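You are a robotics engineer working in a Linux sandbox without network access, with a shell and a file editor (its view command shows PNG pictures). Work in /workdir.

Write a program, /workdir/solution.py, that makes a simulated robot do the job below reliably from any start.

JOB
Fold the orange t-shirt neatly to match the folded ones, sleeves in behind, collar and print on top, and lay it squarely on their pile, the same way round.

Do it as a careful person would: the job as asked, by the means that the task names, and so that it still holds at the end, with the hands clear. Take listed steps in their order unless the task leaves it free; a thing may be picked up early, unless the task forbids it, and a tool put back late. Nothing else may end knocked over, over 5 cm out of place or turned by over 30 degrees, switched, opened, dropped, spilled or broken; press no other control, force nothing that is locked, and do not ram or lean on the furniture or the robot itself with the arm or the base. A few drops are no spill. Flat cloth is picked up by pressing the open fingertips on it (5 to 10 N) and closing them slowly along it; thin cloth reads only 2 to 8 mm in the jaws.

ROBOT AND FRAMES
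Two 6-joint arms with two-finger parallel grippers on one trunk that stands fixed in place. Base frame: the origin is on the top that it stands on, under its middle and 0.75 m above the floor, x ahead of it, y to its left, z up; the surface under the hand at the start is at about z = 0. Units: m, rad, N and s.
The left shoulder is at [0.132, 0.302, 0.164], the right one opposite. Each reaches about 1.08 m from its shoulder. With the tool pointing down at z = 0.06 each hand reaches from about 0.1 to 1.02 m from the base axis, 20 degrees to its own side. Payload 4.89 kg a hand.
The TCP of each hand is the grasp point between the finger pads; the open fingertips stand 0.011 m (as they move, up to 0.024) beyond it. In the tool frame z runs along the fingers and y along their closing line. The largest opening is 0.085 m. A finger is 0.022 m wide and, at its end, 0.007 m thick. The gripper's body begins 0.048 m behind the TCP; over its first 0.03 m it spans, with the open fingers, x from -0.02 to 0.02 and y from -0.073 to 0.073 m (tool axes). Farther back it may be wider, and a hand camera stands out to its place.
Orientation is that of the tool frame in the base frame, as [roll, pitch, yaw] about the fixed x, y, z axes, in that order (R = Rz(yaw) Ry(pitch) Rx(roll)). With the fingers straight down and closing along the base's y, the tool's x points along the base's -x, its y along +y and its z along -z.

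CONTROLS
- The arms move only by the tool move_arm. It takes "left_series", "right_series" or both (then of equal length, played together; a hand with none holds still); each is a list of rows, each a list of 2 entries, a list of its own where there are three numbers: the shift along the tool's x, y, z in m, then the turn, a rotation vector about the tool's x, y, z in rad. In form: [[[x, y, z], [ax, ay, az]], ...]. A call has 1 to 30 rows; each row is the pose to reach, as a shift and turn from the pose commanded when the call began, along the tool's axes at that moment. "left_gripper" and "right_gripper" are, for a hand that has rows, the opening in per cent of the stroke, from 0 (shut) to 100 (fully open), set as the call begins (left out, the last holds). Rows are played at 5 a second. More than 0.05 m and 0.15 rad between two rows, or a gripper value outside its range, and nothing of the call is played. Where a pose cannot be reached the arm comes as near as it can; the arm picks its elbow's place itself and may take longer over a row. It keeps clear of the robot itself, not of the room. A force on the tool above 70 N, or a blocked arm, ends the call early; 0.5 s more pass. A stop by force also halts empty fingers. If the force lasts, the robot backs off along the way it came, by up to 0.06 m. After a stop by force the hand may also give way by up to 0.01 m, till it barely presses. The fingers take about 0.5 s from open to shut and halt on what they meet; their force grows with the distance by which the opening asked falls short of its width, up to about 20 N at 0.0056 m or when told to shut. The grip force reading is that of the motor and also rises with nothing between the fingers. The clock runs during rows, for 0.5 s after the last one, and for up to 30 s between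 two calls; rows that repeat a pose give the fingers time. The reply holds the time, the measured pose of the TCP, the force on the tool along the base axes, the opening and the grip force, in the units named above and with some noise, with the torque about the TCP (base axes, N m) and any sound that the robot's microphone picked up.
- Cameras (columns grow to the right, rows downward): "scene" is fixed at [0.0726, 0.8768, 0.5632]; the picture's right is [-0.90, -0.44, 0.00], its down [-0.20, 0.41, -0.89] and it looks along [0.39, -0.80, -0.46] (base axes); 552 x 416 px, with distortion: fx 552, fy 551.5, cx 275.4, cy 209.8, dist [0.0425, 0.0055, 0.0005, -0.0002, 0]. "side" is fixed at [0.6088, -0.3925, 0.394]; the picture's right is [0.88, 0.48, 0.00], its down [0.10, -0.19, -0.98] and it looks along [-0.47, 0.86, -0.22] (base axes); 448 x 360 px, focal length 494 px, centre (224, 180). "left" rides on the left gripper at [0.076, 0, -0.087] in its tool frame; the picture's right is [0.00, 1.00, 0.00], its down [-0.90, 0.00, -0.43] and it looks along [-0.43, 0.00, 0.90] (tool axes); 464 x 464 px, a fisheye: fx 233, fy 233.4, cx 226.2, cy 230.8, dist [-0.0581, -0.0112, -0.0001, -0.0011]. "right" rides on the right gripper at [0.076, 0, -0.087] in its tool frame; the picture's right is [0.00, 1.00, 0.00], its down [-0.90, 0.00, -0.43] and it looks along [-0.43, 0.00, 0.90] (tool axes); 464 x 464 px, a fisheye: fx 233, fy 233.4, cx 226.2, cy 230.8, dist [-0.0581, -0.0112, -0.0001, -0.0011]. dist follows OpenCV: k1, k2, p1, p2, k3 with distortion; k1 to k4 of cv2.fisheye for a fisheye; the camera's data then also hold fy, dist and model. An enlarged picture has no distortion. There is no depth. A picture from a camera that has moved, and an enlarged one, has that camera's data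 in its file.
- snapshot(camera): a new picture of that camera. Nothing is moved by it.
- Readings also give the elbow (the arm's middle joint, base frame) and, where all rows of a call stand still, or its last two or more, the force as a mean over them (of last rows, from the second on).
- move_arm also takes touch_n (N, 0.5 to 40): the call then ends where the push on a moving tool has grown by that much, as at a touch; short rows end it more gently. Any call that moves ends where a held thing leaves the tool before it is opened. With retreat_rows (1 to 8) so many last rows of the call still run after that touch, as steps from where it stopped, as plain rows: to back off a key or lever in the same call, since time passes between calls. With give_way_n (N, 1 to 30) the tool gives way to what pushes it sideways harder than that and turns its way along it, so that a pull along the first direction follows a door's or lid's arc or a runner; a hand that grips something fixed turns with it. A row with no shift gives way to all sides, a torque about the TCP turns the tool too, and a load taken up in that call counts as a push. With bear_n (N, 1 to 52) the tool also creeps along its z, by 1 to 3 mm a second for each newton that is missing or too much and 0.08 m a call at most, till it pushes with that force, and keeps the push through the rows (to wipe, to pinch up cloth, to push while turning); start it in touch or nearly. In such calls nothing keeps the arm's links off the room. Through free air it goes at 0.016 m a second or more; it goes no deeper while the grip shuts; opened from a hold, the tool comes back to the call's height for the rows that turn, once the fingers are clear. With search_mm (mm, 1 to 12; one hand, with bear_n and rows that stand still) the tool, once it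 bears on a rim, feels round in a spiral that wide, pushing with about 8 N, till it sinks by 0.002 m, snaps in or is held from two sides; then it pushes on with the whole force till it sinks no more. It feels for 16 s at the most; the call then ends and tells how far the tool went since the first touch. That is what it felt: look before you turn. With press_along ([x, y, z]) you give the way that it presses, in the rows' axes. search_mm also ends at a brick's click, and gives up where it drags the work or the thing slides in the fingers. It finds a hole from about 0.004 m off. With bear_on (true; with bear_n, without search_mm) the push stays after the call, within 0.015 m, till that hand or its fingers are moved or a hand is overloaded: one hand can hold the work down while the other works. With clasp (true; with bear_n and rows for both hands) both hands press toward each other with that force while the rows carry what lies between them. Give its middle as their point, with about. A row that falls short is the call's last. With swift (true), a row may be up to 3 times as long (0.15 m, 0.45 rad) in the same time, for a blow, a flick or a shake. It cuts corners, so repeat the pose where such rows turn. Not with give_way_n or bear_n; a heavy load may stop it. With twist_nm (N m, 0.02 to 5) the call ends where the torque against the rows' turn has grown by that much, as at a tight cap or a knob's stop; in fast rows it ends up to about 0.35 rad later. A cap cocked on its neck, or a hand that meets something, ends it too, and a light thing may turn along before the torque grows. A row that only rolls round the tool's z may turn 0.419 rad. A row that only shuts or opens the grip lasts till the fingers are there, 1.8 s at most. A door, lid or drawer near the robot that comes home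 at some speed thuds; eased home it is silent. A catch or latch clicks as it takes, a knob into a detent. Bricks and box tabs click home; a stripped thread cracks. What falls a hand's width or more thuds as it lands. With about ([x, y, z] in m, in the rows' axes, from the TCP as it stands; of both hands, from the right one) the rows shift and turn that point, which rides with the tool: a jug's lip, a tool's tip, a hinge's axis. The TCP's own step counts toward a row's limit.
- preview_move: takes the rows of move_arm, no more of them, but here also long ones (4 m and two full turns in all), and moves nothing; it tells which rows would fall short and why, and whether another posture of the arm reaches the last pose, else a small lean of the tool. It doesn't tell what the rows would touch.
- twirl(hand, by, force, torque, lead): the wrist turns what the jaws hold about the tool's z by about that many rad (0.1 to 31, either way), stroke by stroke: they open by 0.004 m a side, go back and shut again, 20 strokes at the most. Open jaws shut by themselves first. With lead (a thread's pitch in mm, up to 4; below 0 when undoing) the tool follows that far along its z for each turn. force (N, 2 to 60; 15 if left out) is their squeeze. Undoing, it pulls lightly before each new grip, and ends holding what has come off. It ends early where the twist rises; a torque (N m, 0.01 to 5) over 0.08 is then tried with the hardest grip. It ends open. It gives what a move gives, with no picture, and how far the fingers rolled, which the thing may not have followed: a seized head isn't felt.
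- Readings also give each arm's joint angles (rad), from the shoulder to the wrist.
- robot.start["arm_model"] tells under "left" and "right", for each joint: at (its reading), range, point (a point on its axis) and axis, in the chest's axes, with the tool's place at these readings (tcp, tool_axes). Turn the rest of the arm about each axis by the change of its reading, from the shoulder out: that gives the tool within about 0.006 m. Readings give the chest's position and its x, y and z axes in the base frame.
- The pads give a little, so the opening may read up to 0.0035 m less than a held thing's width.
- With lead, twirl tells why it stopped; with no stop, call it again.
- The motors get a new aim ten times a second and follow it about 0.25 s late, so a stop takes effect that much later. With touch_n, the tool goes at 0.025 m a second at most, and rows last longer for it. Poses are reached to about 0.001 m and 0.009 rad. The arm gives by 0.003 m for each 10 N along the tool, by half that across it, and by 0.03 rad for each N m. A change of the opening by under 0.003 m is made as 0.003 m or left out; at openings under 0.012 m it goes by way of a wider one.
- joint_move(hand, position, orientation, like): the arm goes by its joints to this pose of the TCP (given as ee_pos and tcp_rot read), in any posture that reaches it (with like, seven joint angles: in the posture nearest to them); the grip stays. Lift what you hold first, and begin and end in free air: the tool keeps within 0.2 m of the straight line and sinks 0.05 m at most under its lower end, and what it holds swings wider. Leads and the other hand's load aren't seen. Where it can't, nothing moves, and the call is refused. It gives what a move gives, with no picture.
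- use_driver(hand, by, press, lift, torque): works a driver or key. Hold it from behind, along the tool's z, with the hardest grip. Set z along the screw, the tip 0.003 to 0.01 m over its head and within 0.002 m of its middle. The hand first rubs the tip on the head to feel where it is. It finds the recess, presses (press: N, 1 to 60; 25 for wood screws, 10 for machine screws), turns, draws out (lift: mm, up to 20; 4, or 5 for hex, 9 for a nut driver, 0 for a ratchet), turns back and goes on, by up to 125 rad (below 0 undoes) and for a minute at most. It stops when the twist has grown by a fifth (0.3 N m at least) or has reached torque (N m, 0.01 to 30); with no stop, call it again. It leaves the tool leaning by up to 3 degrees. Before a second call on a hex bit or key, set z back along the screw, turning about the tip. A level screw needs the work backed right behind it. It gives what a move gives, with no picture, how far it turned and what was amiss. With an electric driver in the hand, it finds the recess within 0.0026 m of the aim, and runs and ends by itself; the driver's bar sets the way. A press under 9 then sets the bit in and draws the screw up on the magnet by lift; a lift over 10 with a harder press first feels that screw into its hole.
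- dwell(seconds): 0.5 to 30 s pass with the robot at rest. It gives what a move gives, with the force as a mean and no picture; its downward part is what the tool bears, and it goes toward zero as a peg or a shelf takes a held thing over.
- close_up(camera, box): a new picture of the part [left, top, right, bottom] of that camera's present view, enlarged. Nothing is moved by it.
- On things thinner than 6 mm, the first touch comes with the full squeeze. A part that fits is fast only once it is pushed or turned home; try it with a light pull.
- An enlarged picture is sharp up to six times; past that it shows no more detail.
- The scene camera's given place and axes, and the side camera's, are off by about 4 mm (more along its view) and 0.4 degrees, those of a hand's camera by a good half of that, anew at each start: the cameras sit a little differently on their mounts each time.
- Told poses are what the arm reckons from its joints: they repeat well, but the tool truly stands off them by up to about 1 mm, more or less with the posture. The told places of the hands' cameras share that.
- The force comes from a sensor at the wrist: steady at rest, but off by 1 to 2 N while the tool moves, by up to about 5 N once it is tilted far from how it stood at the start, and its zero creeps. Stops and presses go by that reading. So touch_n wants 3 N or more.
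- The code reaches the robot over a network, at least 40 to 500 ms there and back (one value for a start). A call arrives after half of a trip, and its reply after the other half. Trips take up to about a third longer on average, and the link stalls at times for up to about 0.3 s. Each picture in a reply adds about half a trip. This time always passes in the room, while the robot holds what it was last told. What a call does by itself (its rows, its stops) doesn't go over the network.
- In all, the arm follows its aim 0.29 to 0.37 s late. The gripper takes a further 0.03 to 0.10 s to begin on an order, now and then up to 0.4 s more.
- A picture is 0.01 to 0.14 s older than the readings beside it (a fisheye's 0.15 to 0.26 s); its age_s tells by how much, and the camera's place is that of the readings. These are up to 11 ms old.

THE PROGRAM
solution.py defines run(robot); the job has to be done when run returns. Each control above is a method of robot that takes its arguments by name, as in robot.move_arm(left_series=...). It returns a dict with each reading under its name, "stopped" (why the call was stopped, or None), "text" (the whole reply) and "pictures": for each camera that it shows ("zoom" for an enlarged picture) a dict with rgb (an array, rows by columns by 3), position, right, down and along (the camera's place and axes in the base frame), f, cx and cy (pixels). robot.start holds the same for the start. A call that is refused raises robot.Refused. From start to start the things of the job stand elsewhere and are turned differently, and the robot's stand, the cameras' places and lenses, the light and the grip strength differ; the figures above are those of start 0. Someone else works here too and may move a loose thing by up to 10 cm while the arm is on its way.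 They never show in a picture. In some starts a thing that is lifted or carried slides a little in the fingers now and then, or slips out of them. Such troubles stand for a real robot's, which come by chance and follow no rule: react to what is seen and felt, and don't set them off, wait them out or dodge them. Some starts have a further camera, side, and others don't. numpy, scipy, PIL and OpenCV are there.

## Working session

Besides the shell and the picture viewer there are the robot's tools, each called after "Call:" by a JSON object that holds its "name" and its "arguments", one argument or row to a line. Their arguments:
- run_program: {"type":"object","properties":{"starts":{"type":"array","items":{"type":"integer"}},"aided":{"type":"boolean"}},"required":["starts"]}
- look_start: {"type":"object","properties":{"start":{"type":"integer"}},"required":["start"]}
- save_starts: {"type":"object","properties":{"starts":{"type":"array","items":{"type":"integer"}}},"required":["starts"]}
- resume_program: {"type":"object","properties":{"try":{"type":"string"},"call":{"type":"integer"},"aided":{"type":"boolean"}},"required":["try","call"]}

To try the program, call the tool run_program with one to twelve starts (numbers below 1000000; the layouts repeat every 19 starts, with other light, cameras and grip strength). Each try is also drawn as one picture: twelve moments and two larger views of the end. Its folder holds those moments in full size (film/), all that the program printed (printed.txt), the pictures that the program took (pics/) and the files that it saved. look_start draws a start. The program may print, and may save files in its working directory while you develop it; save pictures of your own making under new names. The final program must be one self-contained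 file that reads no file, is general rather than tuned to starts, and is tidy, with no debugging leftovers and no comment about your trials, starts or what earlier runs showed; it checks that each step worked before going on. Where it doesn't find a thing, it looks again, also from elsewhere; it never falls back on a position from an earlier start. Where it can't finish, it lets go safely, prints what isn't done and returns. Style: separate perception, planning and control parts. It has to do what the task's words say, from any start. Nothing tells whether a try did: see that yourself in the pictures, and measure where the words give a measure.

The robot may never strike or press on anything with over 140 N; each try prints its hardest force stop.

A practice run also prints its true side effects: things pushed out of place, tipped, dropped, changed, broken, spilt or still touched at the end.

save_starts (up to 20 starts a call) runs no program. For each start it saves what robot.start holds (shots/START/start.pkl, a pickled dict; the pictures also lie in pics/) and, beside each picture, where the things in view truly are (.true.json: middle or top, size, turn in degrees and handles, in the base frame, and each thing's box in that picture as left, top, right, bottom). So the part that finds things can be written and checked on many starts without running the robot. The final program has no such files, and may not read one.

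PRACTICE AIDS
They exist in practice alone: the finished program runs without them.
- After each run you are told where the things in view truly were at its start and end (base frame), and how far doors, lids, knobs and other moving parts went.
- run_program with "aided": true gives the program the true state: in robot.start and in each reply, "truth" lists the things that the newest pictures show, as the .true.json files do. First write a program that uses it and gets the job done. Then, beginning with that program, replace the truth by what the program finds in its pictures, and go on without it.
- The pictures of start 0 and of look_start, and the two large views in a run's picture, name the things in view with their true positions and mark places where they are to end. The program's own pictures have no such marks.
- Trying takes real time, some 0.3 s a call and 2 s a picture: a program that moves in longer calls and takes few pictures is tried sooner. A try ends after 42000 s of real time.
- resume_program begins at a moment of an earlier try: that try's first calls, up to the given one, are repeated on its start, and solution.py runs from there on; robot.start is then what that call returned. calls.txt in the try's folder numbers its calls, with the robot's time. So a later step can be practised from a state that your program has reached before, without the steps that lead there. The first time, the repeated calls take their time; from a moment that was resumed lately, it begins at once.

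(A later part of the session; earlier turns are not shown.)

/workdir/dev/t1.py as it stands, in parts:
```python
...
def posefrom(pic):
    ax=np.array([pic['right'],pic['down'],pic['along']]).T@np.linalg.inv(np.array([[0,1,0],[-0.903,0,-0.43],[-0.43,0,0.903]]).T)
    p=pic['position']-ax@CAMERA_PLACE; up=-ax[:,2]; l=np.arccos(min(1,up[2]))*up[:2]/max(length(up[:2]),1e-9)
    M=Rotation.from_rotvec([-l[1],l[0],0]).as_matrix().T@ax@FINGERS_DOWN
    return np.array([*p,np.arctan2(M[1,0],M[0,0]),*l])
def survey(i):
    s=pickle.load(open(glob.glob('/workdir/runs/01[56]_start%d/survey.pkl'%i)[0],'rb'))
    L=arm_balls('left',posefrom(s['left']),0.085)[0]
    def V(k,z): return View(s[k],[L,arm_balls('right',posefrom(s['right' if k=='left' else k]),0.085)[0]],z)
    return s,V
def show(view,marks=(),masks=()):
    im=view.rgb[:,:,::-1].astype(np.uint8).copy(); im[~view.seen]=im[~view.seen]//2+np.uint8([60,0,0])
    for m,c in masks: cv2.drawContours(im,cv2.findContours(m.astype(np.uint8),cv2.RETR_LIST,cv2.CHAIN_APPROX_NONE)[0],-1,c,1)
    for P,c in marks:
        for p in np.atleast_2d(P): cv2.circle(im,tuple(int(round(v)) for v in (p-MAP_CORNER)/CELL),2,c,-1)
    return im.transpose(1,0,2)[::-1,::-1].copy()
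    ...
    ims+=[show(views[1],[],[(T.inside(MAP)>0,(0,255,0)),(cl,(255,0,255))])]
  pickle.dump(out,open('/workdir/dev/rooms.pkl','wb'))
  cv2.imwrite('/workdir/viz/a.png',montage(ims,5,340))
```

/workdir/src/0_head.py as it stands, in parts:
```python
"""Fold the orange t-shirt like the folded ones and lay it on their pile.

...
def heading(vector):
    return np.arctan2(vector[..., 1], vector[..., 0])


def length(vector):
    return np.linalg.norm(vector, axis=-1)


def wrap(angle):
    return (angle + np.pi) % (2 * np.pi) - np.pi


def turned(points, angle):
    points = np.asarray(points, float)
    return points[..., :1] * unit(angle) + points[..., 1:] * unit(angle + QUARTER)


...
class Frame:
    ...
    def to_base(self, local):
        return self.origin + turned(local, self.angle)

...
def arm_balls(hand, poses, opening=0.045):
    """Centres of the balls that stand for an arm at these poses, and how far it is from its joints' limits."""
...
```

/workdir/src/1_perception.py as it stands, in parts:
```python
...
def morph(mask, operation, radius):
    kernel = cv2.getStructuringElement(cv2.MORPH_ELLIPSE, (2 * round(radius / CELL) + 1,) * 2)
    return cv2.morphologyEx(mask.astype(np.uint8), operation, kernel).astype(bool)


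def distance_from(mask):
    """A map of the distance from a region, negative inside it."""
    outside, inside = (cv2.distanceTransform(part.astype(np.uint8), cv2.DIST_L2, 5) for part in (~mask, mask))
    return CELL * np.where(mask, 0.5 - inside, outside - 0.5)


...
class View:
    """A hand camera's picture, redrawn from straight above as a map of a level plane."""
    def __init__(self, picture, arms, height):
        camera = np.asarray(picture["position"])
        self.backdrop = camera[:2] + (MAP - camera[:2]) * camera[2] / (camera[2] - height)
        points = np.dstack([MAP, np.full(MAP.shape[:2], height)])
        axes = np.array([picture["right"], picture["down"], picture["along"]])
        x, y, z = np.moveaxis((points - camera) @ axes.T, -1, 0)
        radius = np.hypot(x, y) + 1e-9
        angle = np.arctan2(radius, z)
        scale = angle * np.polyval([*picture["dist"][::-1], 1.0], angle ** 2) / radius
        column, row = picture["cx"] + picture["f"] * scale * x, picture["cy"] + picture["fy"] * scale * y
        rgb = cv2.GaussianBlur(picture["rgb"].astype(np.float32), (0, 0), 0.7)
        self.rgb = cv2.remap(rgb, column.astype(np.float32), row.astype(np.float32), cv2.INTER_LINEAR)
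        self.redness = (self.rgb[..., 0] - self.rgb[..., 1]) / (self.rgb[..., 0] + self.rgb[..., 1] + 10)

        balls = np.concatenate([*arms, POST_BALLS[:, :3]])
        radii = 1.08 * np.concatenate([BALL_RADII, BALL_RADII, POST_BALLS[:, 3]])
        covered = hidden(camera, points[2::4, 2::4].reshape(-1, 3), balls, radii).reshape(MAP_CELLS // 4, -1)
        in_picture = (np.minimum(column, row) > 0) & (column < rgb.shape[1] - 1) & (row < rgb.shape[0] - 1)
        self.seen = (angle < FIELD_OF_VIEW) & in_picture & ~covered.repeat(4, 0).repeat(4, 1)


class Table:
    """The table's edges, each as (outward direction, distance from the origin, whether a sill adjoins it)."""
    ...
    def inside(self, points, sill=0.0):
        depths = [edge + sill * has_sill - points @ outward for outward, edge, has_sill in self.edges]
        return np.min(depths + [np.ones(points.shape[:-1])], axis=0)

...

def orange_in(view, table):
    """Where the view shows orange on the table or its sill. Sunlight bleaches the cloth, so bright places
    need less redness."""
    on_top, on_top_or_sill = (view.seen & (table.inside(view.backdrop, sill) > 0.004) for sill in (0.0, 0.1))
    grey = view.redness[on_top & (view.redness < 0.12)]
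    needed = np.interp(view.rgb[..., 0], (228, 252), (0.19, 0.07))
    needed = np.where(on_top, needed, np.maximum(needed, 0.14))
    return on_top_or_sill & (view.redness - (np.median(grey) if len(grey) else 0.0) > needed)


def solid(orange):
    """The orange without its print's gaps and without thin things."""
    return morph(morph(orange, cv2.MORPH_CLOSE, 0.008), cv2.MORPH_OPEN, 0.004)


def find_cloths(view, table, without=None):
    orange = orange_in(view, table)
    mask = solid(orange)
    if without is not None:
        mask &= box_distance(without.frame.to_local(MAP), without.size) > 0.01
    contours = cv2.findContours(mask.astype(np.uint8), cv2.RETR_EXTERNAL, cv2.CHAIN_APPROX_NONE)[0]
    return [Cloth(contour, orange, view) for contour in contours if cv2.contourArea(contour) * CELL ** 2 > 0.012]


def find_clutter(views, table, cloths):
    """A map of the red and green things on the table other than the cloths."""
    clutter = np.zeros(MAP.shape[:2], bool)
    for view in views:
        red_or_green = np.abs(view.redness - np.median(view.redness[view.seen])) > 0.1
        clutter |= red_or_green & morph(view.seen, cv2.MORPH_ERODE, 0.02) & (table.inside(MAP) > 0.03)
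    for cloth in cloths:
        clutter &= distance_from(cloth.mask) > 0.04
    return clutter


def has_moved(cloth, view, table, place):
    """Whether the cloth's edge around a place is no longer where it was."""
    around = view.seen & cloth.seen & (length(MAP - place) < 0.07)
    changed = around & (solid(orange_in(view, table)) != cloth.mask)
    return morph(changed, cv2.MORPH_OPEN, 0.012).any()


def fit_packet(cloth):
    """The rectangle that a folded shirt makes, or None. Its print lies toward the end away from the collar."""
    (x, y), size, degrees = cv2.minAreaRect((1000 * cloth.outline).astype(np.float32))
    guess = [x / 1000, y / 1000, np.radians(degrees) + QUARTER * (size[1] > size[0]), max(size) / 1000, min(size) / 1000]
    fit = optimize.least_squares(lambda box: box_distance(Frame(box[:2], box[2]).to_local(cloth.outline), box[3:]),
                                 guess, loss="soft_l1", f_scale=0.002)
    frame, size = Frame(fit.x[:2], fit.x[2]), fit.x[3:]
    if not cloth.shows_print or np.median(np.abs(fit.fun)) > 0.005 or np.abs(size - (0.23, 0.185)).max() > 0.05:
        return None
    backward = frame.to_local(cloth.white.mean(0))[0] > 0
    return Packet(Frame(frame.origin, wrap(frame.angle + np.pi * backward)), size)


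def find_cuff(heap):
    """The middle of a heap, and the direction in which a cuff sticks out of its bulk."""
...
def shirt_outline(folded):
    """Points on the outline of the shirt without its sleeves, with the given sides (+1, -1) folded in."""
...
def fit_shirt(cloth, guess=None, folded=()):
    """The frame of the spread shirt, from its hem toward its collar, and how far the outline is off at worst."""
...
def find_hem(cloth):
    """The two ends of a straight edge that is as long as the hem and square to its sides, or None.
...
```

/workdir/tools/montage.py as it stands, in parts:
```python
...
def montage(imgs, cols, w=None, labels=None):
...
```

```bash
cd /workdir; cat runs/011_start38/log.txt | cut -c1-200; cat runs/014_start38/log.txt | cut -c1-200; cat tools/montage.py; ls runs/008_start38/pics runs/009_start38/pics runs/010_start38/pics
```

```text
Mon Dec 28 07:36:48 2026
#1 t=80.6 (4s) r [0.2686, -0.1689, 0.3296] o=0.0852 F=[0.1, 0.1, 0.3] 
pile [ 0.1139315  -0.22484932] -20.556045532226562 0.2179306157381545 0.18235010762279702
#3 t=83.6 (5s) l [0.2504, 0.2802, 0.1998] o=0.0512 F=[0.1, 0.1, 0.3] r [0.4201, 0.0998, 0.2497] o=0.0852 F=[0.1, -0.3, 0.0] 
#4 t=85.9 (13s) l [0.185, 0.2151, 0.0263] o=0.0352 F=[-2.5, 1.1, 6.2] r [0.4865, 0.2619, 0.0272] o=0.0356 F=[-1.0, -0.4, 5.3] 
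#5 t=87.3 (32s) r [0.4867, 0.2617, 0.0287] o=0.0036 F=[0.0, -0.3, 5.0] l [0.1852, 0.2153, 0.0275] o=0.0032 F=[-0.7, -1.5, 4.1] 
#7 t=90.9 (79s) r [0.4854, 0.0735, 0.0369] o=0.0036 F=[-0.3, 1.5, 2.6] l [0.1839, 0.122, 0.0359] o=0.0032 F=[-0.1, 0.1, 0.5] 
#9 t=92.1 (23s) l [0.1839, 0.122, 0.0359] o=0.0304 F=[-0.4, 0.7, 0.2] r [0.4854, 0.0735, 0.0369] o=0.0296 F=[-0.1, 2.0, 2.1] 
#10 t=94.3 (32s) l [0.3494, 0.3002, 0.2006] o=0.0304 F=[-0.5, 0.7, -0.1] r [0.4496, 0.0498, 0.2007] o=0.0296 F=[0.0, 1.8, 2.1] 
#11 t=96.4 (5s) l [0.4506, 0.3798, 0.2512] o=0.0304 F=[-0.7, -0.4, 0.5] r [0.4194, 0.0599, 0.3304] o=0.0296 F=[-0.2, 0.2, 0.1] 
#12 t=97.7 (4s) r [0.4197, 0.06, 0.3307] o=0.0852 F=[0.3, -0.2, 0.2] 
  TRUTH c [0.399, 0.082, 0.008] own [[0.176, 0.055, 0.018], [0.176, 0.112, 0.023], [0.489, 0.123, 0.022], [0.49, 0.099, 0.007]] neck [0.593, 0.095, 0.002] open 0.49 top 0.046
[0.38518713 0.0783365 ] -0.9669265747070312 0.43751574874714994 0.17688198388966317
#15 t=100.7 (8s) l [0.5965, 0.1439, 0.1496] o=0.0304 F=[-0.7, 0.2, 0.5] r [0.577, 0.0034, 0.15] o=0.0852 F=[-0.3, -0.2, 0.3] 
#16 t=102.4 (14s) l [0.5959, 0.1447, 0.0277] o=0.0404 F=[0.1, -0.3, 1.3] r [0.5775, 0.004, 0.0281] o=0.0396 F=[-0.1, 0.1, 2.1] 
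#17 t=103.8 (32s) l [0.596, 0.1448, 0.029] o=0.0016 F=[-0.5, -0.4, 1.3] r [0.5771, 0.0039, 0.03] o=0.0028 F=[0.1, -0.1, 1.9] 
#21 t=108.4 (85s) l [0.1684, 0.1537, 0.0489] o=0.0016 F=[0.8, -0.5, -0.6] r [0.1676, 0.0123, 0.0447] o=0.0028 F=[0.4, 0.1, 1.3]  left hand out of reach, approached as far as the arm can: row 18 (row 1
#25 t=109.9 (25s) l [0.1686, 0.1535, 0.0491] o=0.0344 F=[0.4, -0.5, 0.0] r [0.1678, 0.0121, 0.0444] o=0.0336 F=[-0.4, 0.1, 0.9] 
#26 t=112.6 (29s) l [0.2492, 0.1524, 0.1887] o=0.0344 F=[-0.2, -0.4, 0.2] r [0.2475, 0.012, 0.1851] o=0.0336 F=[0.0, 0.0, 0.2] 
#27 t=116.4 (6s) l [0.4514, 0.3799, 0.2522] o=0.0344 F=[-0.5, -0.5, -0.2] r [0.36, 0.0599, 0.3304] o=0.0336 F=[-0.3, -0.3, 0.2] 
#28 t=117.7 (3s) r [0.3598, 0.0599, 0.3301] o=0.0852 F=[-0.3, 0.1, 0.4] 
  TRUTH c [0.274, 0.088, 0.015] own [[0.189, 0.064, 0.015], [0.186, 0.11, 0.014], [0.321, 0.17, 0.013], [0.226, 0.046, 0.017]] neck [0.163, 0.109, 0.002] open 0.27 top 0.044
[0.26360037 0.08691033] 178.0250701904297 0.22714086643056333 0.18292575629122712
#31 t=120.8 (5s) r [0.1708, 0.0912, 0.1495] o=0.0512 F=[0.4, -0.6, 0.3] 
#32 t=122.0 (2s) r [0.1711, 0.0904, 0.0491] o=0.0512 F=[-0.1, -0.3, 0.6] 
#33 t=124.0 (28s) r [0.171, 0.0906, 0.0255] o=0.0516 F=[0.2, -0.4, 3.5] stopped in row 4 (right hand): the force on the tool changed by as much as was asked; the commanded pose now lies on the row's l
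#36 t=125.7 (33s) r [0.1716, 0.0916, 0.0285] o=0.0032 F=[0.5, -0.3, 9.0] 
#39 t=129.1 (61s) r [0.3505, 0.0851, 0.3358] o=0.0032 F=[0.1, 0.1, -0.3] 
  TRUTH c [0.351, 0.088, 0.208] own [[0.287, 0.074, 0.261], [0.351, 0.103, 0.318], [0.372, 0.153, 0.173], [0.285, 0.058, 0.161]] neck [0.341, 0.102, 0.299] open 0.14 top 0.323
Mon Dec 28 08:22:03 2026
#1 t=121.3 (12s) r [0.3651, 0.0841, 0.0398] o=0.0512 F=[0.3, -0.1, 1.0] 
#2 t=122.9 (29s) r [0.3652, 0.0844, 0.0269] o=0.0516 F=[-0.2, -0.7, 3.6] stopped in row 3 (right hand): the force on the tool changed by as much as was asked; the commanded pose now lies on the row's 
#3 t=124.4 (41s) r [0.364, 0.0843, 0.0282] o=0.0044 F=[-2.4, -0.8, 7.2] 
#4 t=126.0 (42s) r [0.4051, -0.0497, 0.0726] o=0.0040 F=[-0.5, -0.2, 0.1] 
#6 t=128.2 (55s) r [0.6071, -0.1918, 0.0722] o=0.0040 F=[-0.5, -0.2, -0.3] 
#8 t=133.8 (152s) r [0.2223, -0.2412, 0.1138] o=0.0036 F=[0.1, -0.5, -0.1] 
  TRUTH c [0.268, -0.274, 0.04] own [[0.348, -0.297, 0.014], [0.325, -0.336, 0.01], [0.194, -0.322, 0.05], [0.318, -0.261, 0.022]] neck [0.34, -0.35, 0.002] open 0.21 top 0.113
[0.246, -0.674, 0.0, 2.611, 1.937, 1.571, 2.178]
#10 t=137.4 (97s) l [0.4006, 0.0995, 0.2501] o=0.0344 F=[-0.2, -0.7, 1.6] 
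#12 t=138.5 (33s) r [0.1667, -0.2276, 0.1163] o=0.0036 F=[0.6, -0.6, 0.0] 
#14 t=140.3 (38s) r [0.0276, -0.193, 0.082] o=0.0036 F=[1.0, -0.5, 0.2] 
  TRUTH c [0.107, -0.214, 0.056] own [[0.196, -0.211, 0.059], [0.198, -0.242, 0.051], [0.055, -0.288, 0.046], [0.153, -0.186, 0.058]] neck [0.203, -0.267, 0.051] open 0.24 top 0.083
#17 t=141.7 (23s) r [0.0278, -0.1931, 0.0819] o=0.0428 F=[0.3, -0.3, 0.7] 
#18 t=143.0 (18s) r [0.0208, -0.1824, 0.174] o=0.0428 F=[0.2, -0.4, 0.6]  right hand out of reach, approached as far as the arm can: row 3 (row 3: joint 6 at its end (1 is at the shoulder); short by 0
#19 t=144.6 (3s) r [0.2004, -0.2007, 0.3305] o=0.0428 F=[0.1, -0.1, -0.2] 
#20 t=145.7 (2s) r [0.2004, -0.2008, 0.3306] o=0.0848 F=[0.0, -0.2, 0.1] 
  TRUTH c [0.107, -0.214, 0.055] own [[0.196, -0.211, 0.059], [0.198, -0.242, 0.052], [0.055, -0.287, 0.045], [0.154, -0.185, 0.058]] neck [0.203, -0.267, 0.051] open 0.25 top 0.081
import sys, cv2, numpy as np
def montage(imgs, cols, w=None, labels=None):
    if w is None: w=max(i.shape[1] for i in imgs)
    out=[]
    for k,i in enumerate(imgs):
        s=w/i.shape[1]
        i=cv2.resize(i,(w,int(round(i.shape[0]*s))),interpolation=cv2.INTER_AREA if s<1 else cv2.INTER_CUBIC)
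        if i.ndim==2: i=cv2.cvtColor(i,cv2.COLOR_GRAY2BGR)
        if labels is not None:
            cv2.putText(i,str(labels[k]),(3,16),0,0.55,(0,0,0),3); cv2.putText(i,str(labels[k]),(3,16),0,0.55,(0,255,255),1)
        out.append(i)
    h=max(i.shape[0] for i in out)
    rows=(len(out)+cols-1)//cols
    M=np.zeros((rows*h,cols*w,3),np.uint8)
    for k,i in enumerate(out):
        r,c=divmod(k,cols); M[r*h:r*h+i.shape[0],c*w:(c+1)*w]=i
    return M
if __name__=='__main__':
    out,cols,w=sys.argv[1],int(sys.argv[2]),int(sys.argv[3])
    fs=sys.argv[4:]
    cv2.imwrite(out,montage([cv2.imread(f) for f in fs],cols,w,['/'.join(f.split('/')[-3:]).replace('/pics','').replace('.png','')[-30:] for f in fs]))
runs/008_start38/pics:
000_left.json
000_left.png
000_right.json
000_right.png
000_scene.json
000_scene.png
000_side.json
000_side.png
007_left.json
007_left.png
010_left.json
010_left.png
011_right.json
011_right.png
016_scene.json
016_scene.png
021_scene.json
021_scene.png
022_left.json
022_left.png
023_right.json
023_right.png
028_right.json
028_right.png
029_zoom.json
029_zoom.png

runs/009_start38/pics:
030_right.json
030_right.png
035_left.json
035_left.png
036_right.json
036_right.png
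038_scene.json
038_scene.png
039_side.json
039_side.png
040_right.json
040_right.png
045_right.json
045_right.png
047_zoom.json
047_zoom.png
048_zoom.json
048_zoom.png
049_zoom.json
049_zoom.png

runs/010_start38/pics:
058_left.json
058_left.png
059_right.json
059_right.png
060_side.json
060_side.png
062_side.json
062_side.png
063_left.json
063_left.png
064_right.json
064_right.png
069_right.json
069_right.png
070_side.json
070_side.png
075_left.json
075_left.png
076_right.json
076_right.png
077_side.json
077_side.png
080_side.json
080_side.png
081_left.json
081_left.png
082_right.json
082_right.png
087_right.json
087_right.png
088_side.json
088_side.png
```

```bash
cd /workdir; python - <<'E'
import re
s=open('src/1_perception.py').read()
s=s.replace('''def orange_in(view, table):
    """Where the view shows orange on the table or its sill. Sunlight bleaches the cloth, so bright places
    need less redness."""
    on_top, on_top_or_sill = (view.seen & (table.inside(view.backdrop, sill) > 0.004) for sill in (0.0, 0.1))
    grey = view.redness[on_top & (view.redness < 0.12)]
    needed = np.interp(view.rgb[..., 0], (228, 252), (0.19, 0.07))
    needed = np.where(on_top, needed, np.maximum(needed, 0.14))
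    return on_top_or_sill & (view.redness - (np.median(grey) if len(grey) else 0.0) > needed)
''','''def redder_than_table(view, table):
    grey = view.redness[view.seen & (table.inside(view.backdrop) > 0) & (view.redness < 0.12)]
    return view.redness - (np.median(grey) if len(grey) else 0.0)


def orange_in(view, table):
    """Where the view shows orange on the table or its sill. Sunlight bleaches the cloth, so bright places
    need less redness."""
    on_top, on_top_or_sill = (view.seen & (table.inside(view.backdrop, sill) > 0.004) for sill in (0.0, 0.1))
    needed = np.interp(view.rgb[..., 0], (228, 252), (0.19, 0.07))
    needed = np.where(on_top, needed, np.maximum(needed, 0.14))
    return on_top_or_sill & (redder_than_table(view, table) > needed)
''')
s=s.replace('''np.abs(view.redness - np.median(view.redness[view.seen])) > 0.1''','''np.abs(redder_than_table(view, table)) > 0.1''')
open('src/1_perception.py','w').write(s)
E
cat > dev/t2.py <<'E'
exec(open('/workdir/dev/t1.py').read().split("if __name__")[0])
import json
from PIL import Image
def load(f):
    p=json.load(open(f[:-4]+'.json')); p['rgb']=np.array(Image.open(f).convert('RGB')); p['position']=np.array(p['position']); return p
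rooms=pickle.load(open('/workdir/dev/rooms.pkl','rb'))
def V1(f,z):
    p=load(f); h='left' if 'left' in f else 'right'; b=arm_balls(h,posefrom(p),0.085)[0]
    return View(p,[b,arm_balls(OTHER[h],np.array([0.3,0.6*SIDE[OTHER[h]],0.5,0,0,0]))[0]],z)
if __name__=='__main__':
  ims=[]
  for i in range(19):
    s,V=survey(i); T=Table(rooms[i][0]); tr=[t for t in s['truth1'] if t['name']=='orange t-shirt'][0]
    nd=heading(np.subtract(tr['neck'],tr['centre'])); o=[]
    for k in ('left','right'):
        v=V(k,HEAP_LEVEL); C=[c for c in find_cloths(v,T) if length(c.centre-tr['centre'][:2])<0.1]
        if C:
            m,a=find_cuff(C[0]); o+=[k,C[0].whole,turned(m-tr['centre'][:2],-nd).round(3),round(np.degrees(wrap(a-nd))),round(C[0].span,3),round(C[0].area,4),len(C[0].white)]
    v=V('pile',PILE_LEVEL)
    print(i,*o,[(c.whole,len(c.white),fit_packet(c) is not None) for c in find_cloths(v,T)])
E
python dev/t2.py
```

```text
0 left True [-0.004  0.003] -39 0.206 0.0225 3 right True [-0.003  0.002] -29 0.215 0.0247 363 [(np.False_, 718, True), (np.True_, 1152, True)]
1 left True [0.004 0.002] -41 0.224 0.0243 4 right True [-0.001  0.002] -35 0.209 0.0233 183 [(np.True_, 1770, True)]
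2 left True [0.002 0.001] -41 0.218 0.0243 38 right True [-0.006 -0.   ] -35 0.207 0.023 116 [(np.True_, 578, True)]
3 left True [ 0.018 -0.001] 161 0.208 0.0212 256 right True [-0.002  0.005] -33 0.211 0.0229 343 [(np.True_, 1530, True)]
4 left True [-0.002 -0.   ] -38 0.208 0.0224 0 right True [0.    0.002] -32 0.21 0.023 215 [(np.True_, 1759, True)]
5 left True [-0.    -0.004] -39 0.207 0.0229 0 right True [0.004 0.01 ] -35 0.209 0.0252 225 [(np.True_, 531, False), (np.True_, 845, True)]
6 left True [ 0.019 -0.006] -115 0.205 0.0186 198 right True [0.003 0.004] -115 0.206 0.02 486 [(np.True_, 621, True)]
7 left True [ 0.022 -0.009] -124 0.203 0.0186 355 right True [0.007 0.004] -124 0.21 0.019 189 [(np.True_, 1381, True)]
8 left True [0.002 0.   ] -38 0.208 0.0228 66 right True [-0.001  0.003] -30 0.213 0.0237 230 [(np.True_, 1240, True)]
9 left True [ 0.007 -0.001] -41 0.214 0.0232 28 right True [-0.003 -0.002] -35 0.208 0.0222 125 [(np.True_, 1636, True)]
10 left True [-0.001 -0.004] -40 0.22 0.0242 0 right True [-0.003  0.003] -34 0.207 0.0225 100 [(np.True_, 1648, True)]
11 left True [ 0.007 -0.004] -40 0.217 0.0233 20 right True [0.001 0.003] -34 0.212 0.0232 125 [(np.True_, 1859, True)]
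12 left True [0.005 0.005] -35 0.206 0.0234 101 right True [-0.014  0.007] -17 0.215 0.0277 314 [(np.True_, 730, False), (np.True_, 2055, True)]
13 left True [ 0.015 -0.013] 168 0.206 0.0187 135 right True [0.003 0.016] -36 0.208 0.0232 290 [(np.True_, 764, False), (np.True_, 1668, True)]
14 left True [ 0.021 -0.007] 129 0.209 0.0193 141 right True [0.005 0.009] -125 0.21 0.0203 304 [(np.True_, 1767, True)]
15 left True [-0.001  0.   ] -38 0.208 0.0223 155 right True [-0.004  0.006] -32 0.209 0.0226 202 [(np.True_, 685, True)]
16 left True [-0.    -0.006] -37 0.207 0.0228 7 right True [0.    0.011] -33 0.212 0.0255 372 [(np.True_, 702, False), (np.True_, 701, True)]
17 left True [-0.    -0.002] -41 0.215 0.0246 0 right True [-0.003  0.006] -35 0.206 0.0226 94 [(np.True_, 1176, True)]
18 left True [ 0.019 -0.016] 115 0.202 0.0205 164 right True [0.008 0.009] -135 0.207 0.0185 187 [(np.True_, 1904, True)]
```

```bash
cd /workdir; cat > dev/t3.py <<'E'
exec(open('/workdir/dev/t2.py').read().split("if __name__=='__main__':\n  ims")[0])
def crop(im,c,r):
    x,y=((c-MAP_CORNER)/CELL).astype(int); R,C=MAP_CELLS-1-x,MAP_CELLS-1-y; r=int(r/CELL)
    return np.pad(im,((r,r),(r,r),(0,0)))[R:R+2*r,C:C+2*r]
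if __name__=='__main__':
  ims=[]
  for i in (3,6,7,13,14,18):
    s,V=survey(i); T=Table(rooms[i][0]); tr=[t for t in s['truth1'] if t['name']=='orange t-shirt'][0]
    v=V('left',HEAP_LEVEL); C=[c for c in find_cloths(v,T) if length(c.centre-tr['centre'][:2])<0.1]
    ims+=[crop(show(v,[],[(C[0].mask,(0,255,0))]),C[0].centre,0.17)]
    m=length(MAP-tr['centre'][:2])<0.06; px=v.rgb[m&(v.rgb[...,0]>235)]
    print(i,np.percentile(px,[10,50,90],axis=0).round().tolist(),'table',np.percentile(v.rgb[(np.abs(length(MAP-tr['centre'][:2])-0.14)<0.01)&(T.inside(MAP)>0)],[50,90],axis=0).round().tolist())
    v.rgb=np.dstack([np.clip(128+400*v.redness,0,255),np.clip(128+400*(v.rgb[...,0]-v.rgb[...,2])/(v.rgb[...,0]+v.rgb[...,2]+10),0,255),128+0*v.redness]); ims+=[crop(show(v),C[0].centre,0.17)]
  cv2.imwrite('/workdir/viz/a.png',montage(ims,4,400))
E
python dev/t3.py
```

```text
3 [[251.0, 150.0, 119.0], [254.0, 177.0, 148.0], [255.0, 229.0, 208.0]] table [[177.0, 175.0, 167.0], [196.0, 195.0, 188.0]]
6 [[246.0, 131.0, 97.0], [254.0, 171.0, 139.0], [255.0, 231.0, 207.0]] table [[161.0, 154.0, 142.0], [177.0, 170.0, 158.0]]
7 [[245.0, 134.0, 102.0], [254.0, 194.0, 163.0], [255.0, 254.0, 242.0]] table [[218.0, 216.0, 198.0], [238.0, 241.0, 224.0]]
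13 [[240.0, 139.0, 101.0], [246.0, 194.0, 163.0], [249.0, 219.0, 190.0]] table [[143.0, 132.0, 108.0], [157.0, 151.0, 134.0]]
14 [[248.0, 136.0, 103.0], [254.0, 166.0, 133.0], [255.0, 227.0, 203.0]] table [[168.0, 159.0, 146.0], [179.0, 170.0, 158.0]]
18 [[243.0, 128.0, 89.0], [254.0, 155.0, 116.0], [255.0, 217.0, 185.0]] table [[182.0, 169.0, 144.0], [198.0, 189.0, 163.0]]
```

View /workdir/viz/a.png

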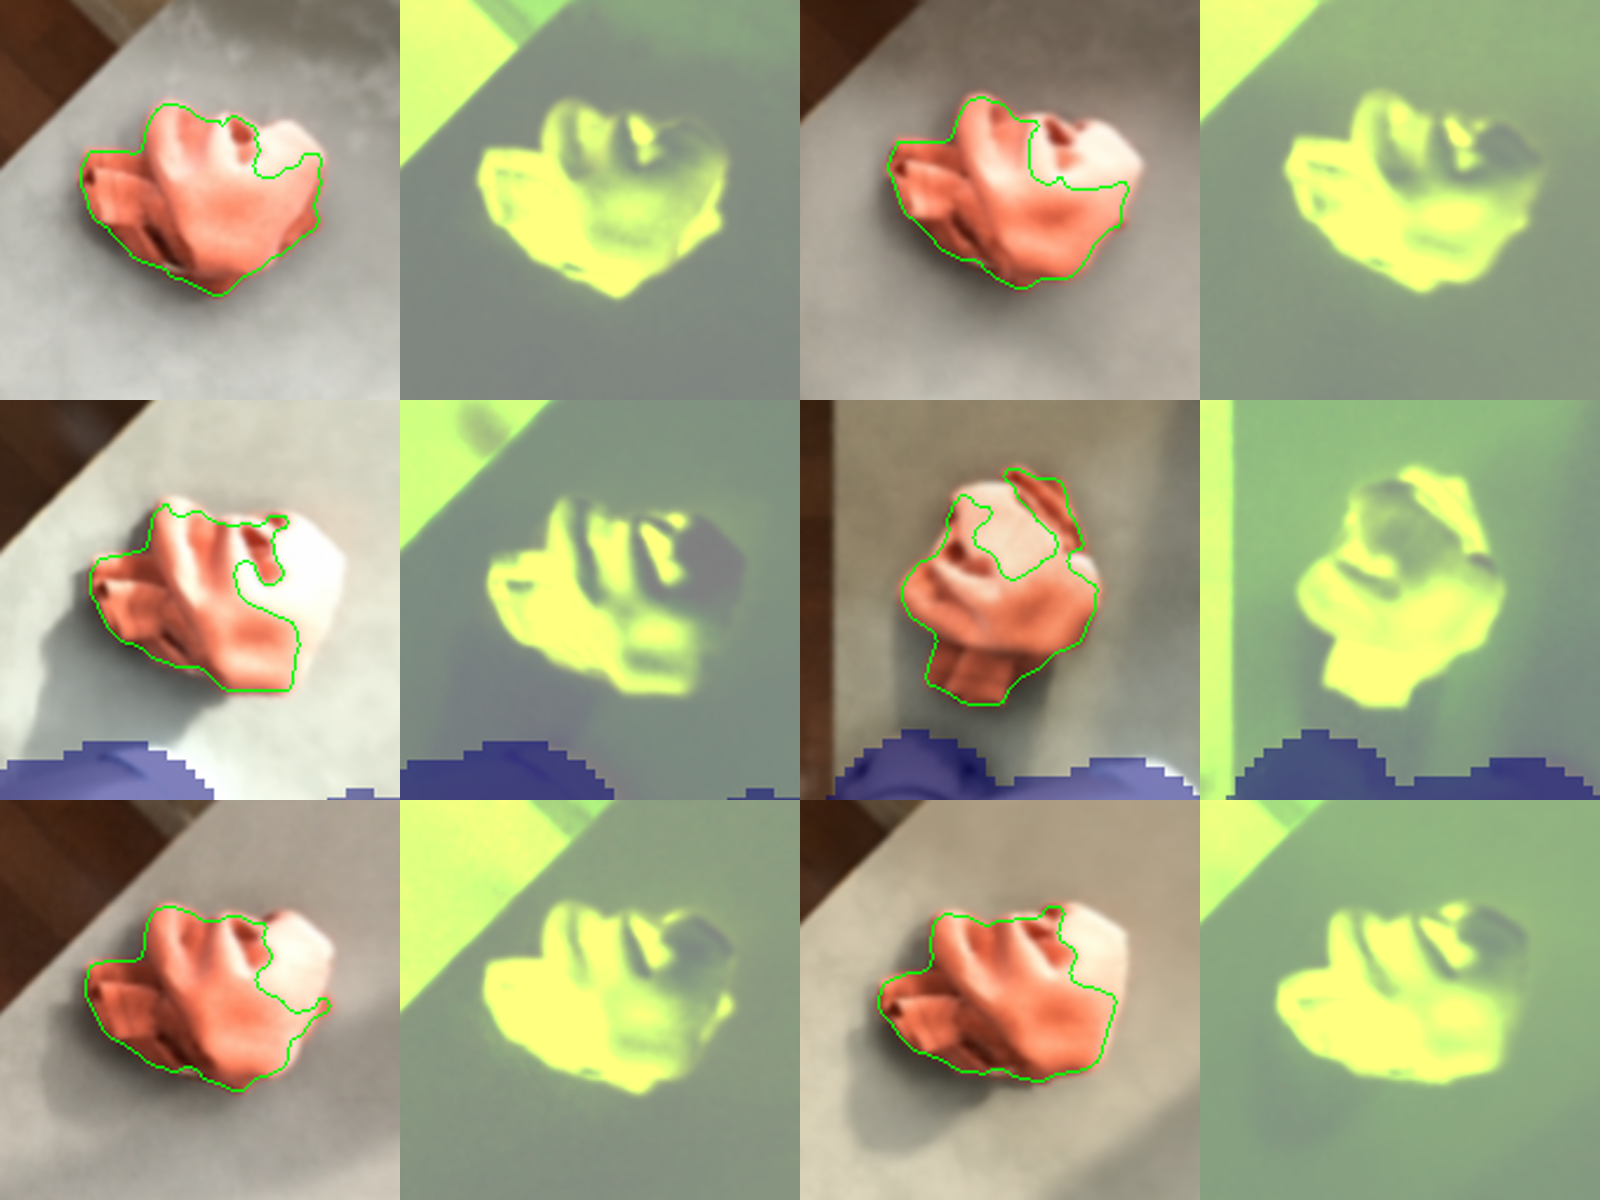

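```bash
cd /workdir; python - <<'E'
s=open('src/1_perception.py').read()
s=s.replace('''def solid(orange):
    """The orange without its print's gaps and without thin things."""
    return morph(morph(orange, cv2.MORPH_CLOSE, 0.008), cv2.MORPH_OPEN, 0.004)
''','''def solid(orange, view):
    """The orange with the glare on it, without its print's gaps and without thin things."""
    red = view.rgb[..., 0]
    glare = ndimage.label((red > max(235, 0.96 * red.max())) & ~orange)[0]
    mask = orange | ((glare > 0) & ~np.isin(glare, glare[distance_from(orange) > 0.06]))
    return morph(morph(mask, cv2.MORPH_CLOSE, 0.008), cv2.MORPH_OPEN, 0.004)
''')
s=s.replace("mask = solid(orange)\n","mask = solid(orange, view)\n").replace("solid(orange_in(view, table)) !=","solid(orange_in(view, table), view) !=")
s=s.replace('''    if not cloth.shows_print or np.median(np.abs(fit.fun)) > 0.005 or np.abs(size - (0.23, 0.185)).max() > 0.05:''','''    if not cloth.shows_print or np.median(np.abs(fit.fun)) > 0.004 or np.abs(size - (0.225, 0.185)).max() > 0.04:''')
open('src/1_perception.py','w').write(s)
E
python dev/t2.py; cat > dev/t4.py <<'E'
exec(open('/workdir/dev/t3.py').read().split("if __name__=='__main__':\n  ims")[0])
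ims=[]
for d in sorted(glob.glob('/workdir/runs/008_start*'))+['/workdir/runs/009_start38']:
    i=int(d.split('start')[1])%19; T=Table(rooms[i][0])
    L=sorted(glob.glob(d+'/pics/*_left.png')); R=sorted(glob.glob(d+'/pics/*_right.png'))
    for f in ([L[1]] if '008' in d else [])+[R[-1]]:
        v=V1(f,FLAT_LEVEL); C=[c for c in find_cloths(v,T) if c.centre[1]>-0.02]
        if not C: print(f,'none'); continue
        c=max(C,key=lambda c:c.area); t=time.time(); fr,mis=fit_shirt(c); t=time.time()-t; hem=find_hem(c)
        print(f[14:],c.whole,round(c.area,3),round(c.span,3),c.shows_print,len(c.white),'misfit %.3f'%mis,round(np.degrees(fr.angle)),'%.1fs'%t,None if hem is None else (hem.round(3).tolist(),round(length(hem[0]-hem[1]),3)))
        ims.append(crop(show(v,[(fr.to_base(shirt_outline(())),(255,255,0))]+([] if hem is None else [(hem,(255,0,255))]),[(c.mask,(0,255,0))]),c.centre,0.32))
cv2.imwrite('/workdir/viz/a.png',montage(ims,6,310))
E
python dev/t4.py
```

```text
0 left True [-0.004  0.003] -39 0.206 0.0225 3 right True [-0.003  0.002] -29 0.215 0.0247 363 [(np.False_, 718, False), (np.True_, 1152, True)]
1 left True [0.004 0.002] -41 0.224 0.0243 4 right True [-0.001  0.002] -35 0.209 0.0233 183 [(np.True_, 1770, True)]
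2 left True [0.002 0.001] -41 0.218 0.0243 38 right True [-0.006 -0.   ] -35 0.207 0.023 116 [(np.True_, 578, True)]
3 left True [0.002 0.003] -37 0.208 0.0228 595 right True [-0.002  0.005] -33 0.211 0.0229 343 [(np.True_, 1530, True)]
4 left True [-0.002 -0.   ] -38 0.213 0.0229 37 right True [0.    0.002] -32 0.21 0.0231 215 [(np.True_, 1759, True)]
5 left True [-0.    -0.004] -39 0.207 0.0229 0 right True [0.004 0.01 ] -35 0.209 0.0252 225 [(np.True_, 531, False), (np.True_, 845, True)]
6 left True [ 0.004 -0.001] -39 0.212 0.0227 925 right True [0.003 0.008] -39 0.206 0.0214 780 [(np.True_, 1953, True)]
7 left True [-0.002  0.005] -40 0.219 0.0251 1703 right True [-0.003  0.004] -34 0.21 0.023 1114 [(np.True_, 1381, True)]
8 left True [0.001 0.001] -38 0.208 0.0229 66 right True [-0.001  0.003] -30 0.213 0.0237 230 [(np.True_, 1240, True)]
9 left True [ 0.007 -0.001] -41 0.216 0.0233 28 right True [-0.003 -0.002] -35 0.208 0.0222 125 [(np.True_, 1636, True)]
10 left True [-0.001 -0.004] -40 0.22 0.0242 0 right True [-0.003  0.003] -34 0.207 0.0225 100 [(np.True_, 1648, True)]
11 left True [ 0.007 -0.004] -40 0.217 0.0233 20 right True [0.001 0.003] -34 0.212 0.0232 125 [(np.True_, 1859, True)]
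12 left True [0.005 0.005] -35 0.206 0.0234 112 right True [-0.014  0.007] -17 0.215 0.0277 314 [(np.True_, 730, False), (np.True_, 2055, True)]
13 left True [ 0.005 -0.004] -38 0.206 0.0224 971 right True [0.    0.012] -34 0.208 0.0241 403 [(np.True_, 1160, False), (np.True_, 1668, True)]
14 left True [-0.001  0.006] -37 0.212 0.023 929 right True [0.004 0.008] -125 0.21 0.0212 422 [(np.True_, 1767, True)]
15 left True [-0.001  0.   ] -38 0.208 0.0224 156 right True [-0.004  0.006] -32 0.209 0.0226 202 [(np.True_, 685, True)]
16 left True [-0.    -0.006] -37 0.207 0.0228 7 right True [0.    0.011] -33 0.212 0.0255 372 [(np.True_, 702, False), (np.True_, 701, True)]
17 left True [-0.    -0.002] -41 0.215 0.0246 0 right True [-0.003  0.006] -35 0.206 0.0226 94 [(np.True_, 1176, True)]
18 left True [ 0.003 -0.003] -41 0.216 0.0234 737 right True [0.008 0.009] -135 0.207 0.0185 187 [(np.True_, 1904, True)]
008_start0/pics/007_left.png True 0.054 0.338 True 1459 misfit 0.200 108 0.1s ([[0.322, 0.284], [0.368, 0.026]], np.float64(0.262))
008_start0/pics/027_right.png True 0.091 0.461 False 276 misfit 0.134 81 0.1s ([[0.358, 0.244], [0.337, -0.026]], np.float64(0.271))
008_start12/pics/007_left.png True 0.047 0.315 True 540 misfit 0.232 92 0.1s None
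008_start12/pics/026_right.png True 0.096 0.497 False 343 misfit 0.103 91 0.1s ([[0.35, 0.23], [0.376, -0.064]], np.float64(0.295))
008_start13/pics/007_left.png True 0.043 0.298 True 789 misfit 0.247 99 0.1s None
008_start13/pics/025_right.png True 0.042 0.374 False 333 misfit 0.180 -2 0.2s None
008_start16/pics/007_left.png True 0.049 0.325 True 702 misfit 0.236 95 0.1s None
008_start16/pics/032_right.png True 0.099 0.501 False 313 misfit 0.114 102 0.1s ([[0.328, 0.276], [0.39, -0.016]], np.float64(0.298))
008_start19/pics/007_left.png True 0.045 0.307 True 765 misfit 0.238 98 0.1s None
008_start19/pics/028_right.png True 0.097 0.471 False 321 misfit 0.099 88 0.1s ([[0.364, 0.267], [0.368, -0.04]], np.float64(0.307))
008_start24/pics/007_left.png True 0.049 0.322 True 1334 misfit 0.220 111 0.1s ([[0.302, 0.258], [0.356, 0.042]], np.float64(0.223))
008_start24/pics/027_right.png True 0.076 0.401 False 0 misfit 0.163 -105 0.1s ([[0.39, 0.24], [0.347, -0.001]], np.float64(0.245))
008_start31/pics/007_left.png True 0.043 0.31 False 83 misfit 0.224 -104 0.1s None
/workdir/runs/008_start31/pics/034_right.png none
008_start32/pics/007_left.png True 0.042 0.307 True 1066 misfit 0.247 95 0.1s None
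008_start32/pics/000_right.png False 0.03 0.225 True 509 misfit 0.240 42 0.1s None
008_start35/pics/007_left.png True 0.049 0.331 True 821 misfit 0.237 97 0.2s None
008_start35/pics/026_right.png True 0.039 0.349 False 187 misfit 0.191 -2 0.1s None
008_start38/pics/007_left.png True 0.045 0.315 True 588 misfit 0.248 97 0.1s None
008_start38/pics/028_right.png True 0.103 0.509 False 313 misfit 0.098 87 0.1s ([[0.348, 0.268], [0.363, -0.035]], np.float64(0.303))
008_start43/pics/007_left.png True 0.044 0.33 True 595 misfit 0.254 97 0.1s None
008_start43/pics/025_right.png True 0.053 0.344 False 263 misfit 0.199 -91 0.1s None
008_start5/pics/007_left.png True 0.043 0.289 True 633 misfit 0.242 94 0.1s None
008_start5/pics/000_right.png True 0.03 0.227 True 391 misfit 0.242 -90 0.2s None
009_start38/pics/045_right.png False 0.013 0.249 False 0 misfit 0.317 -26 0.2s None
```

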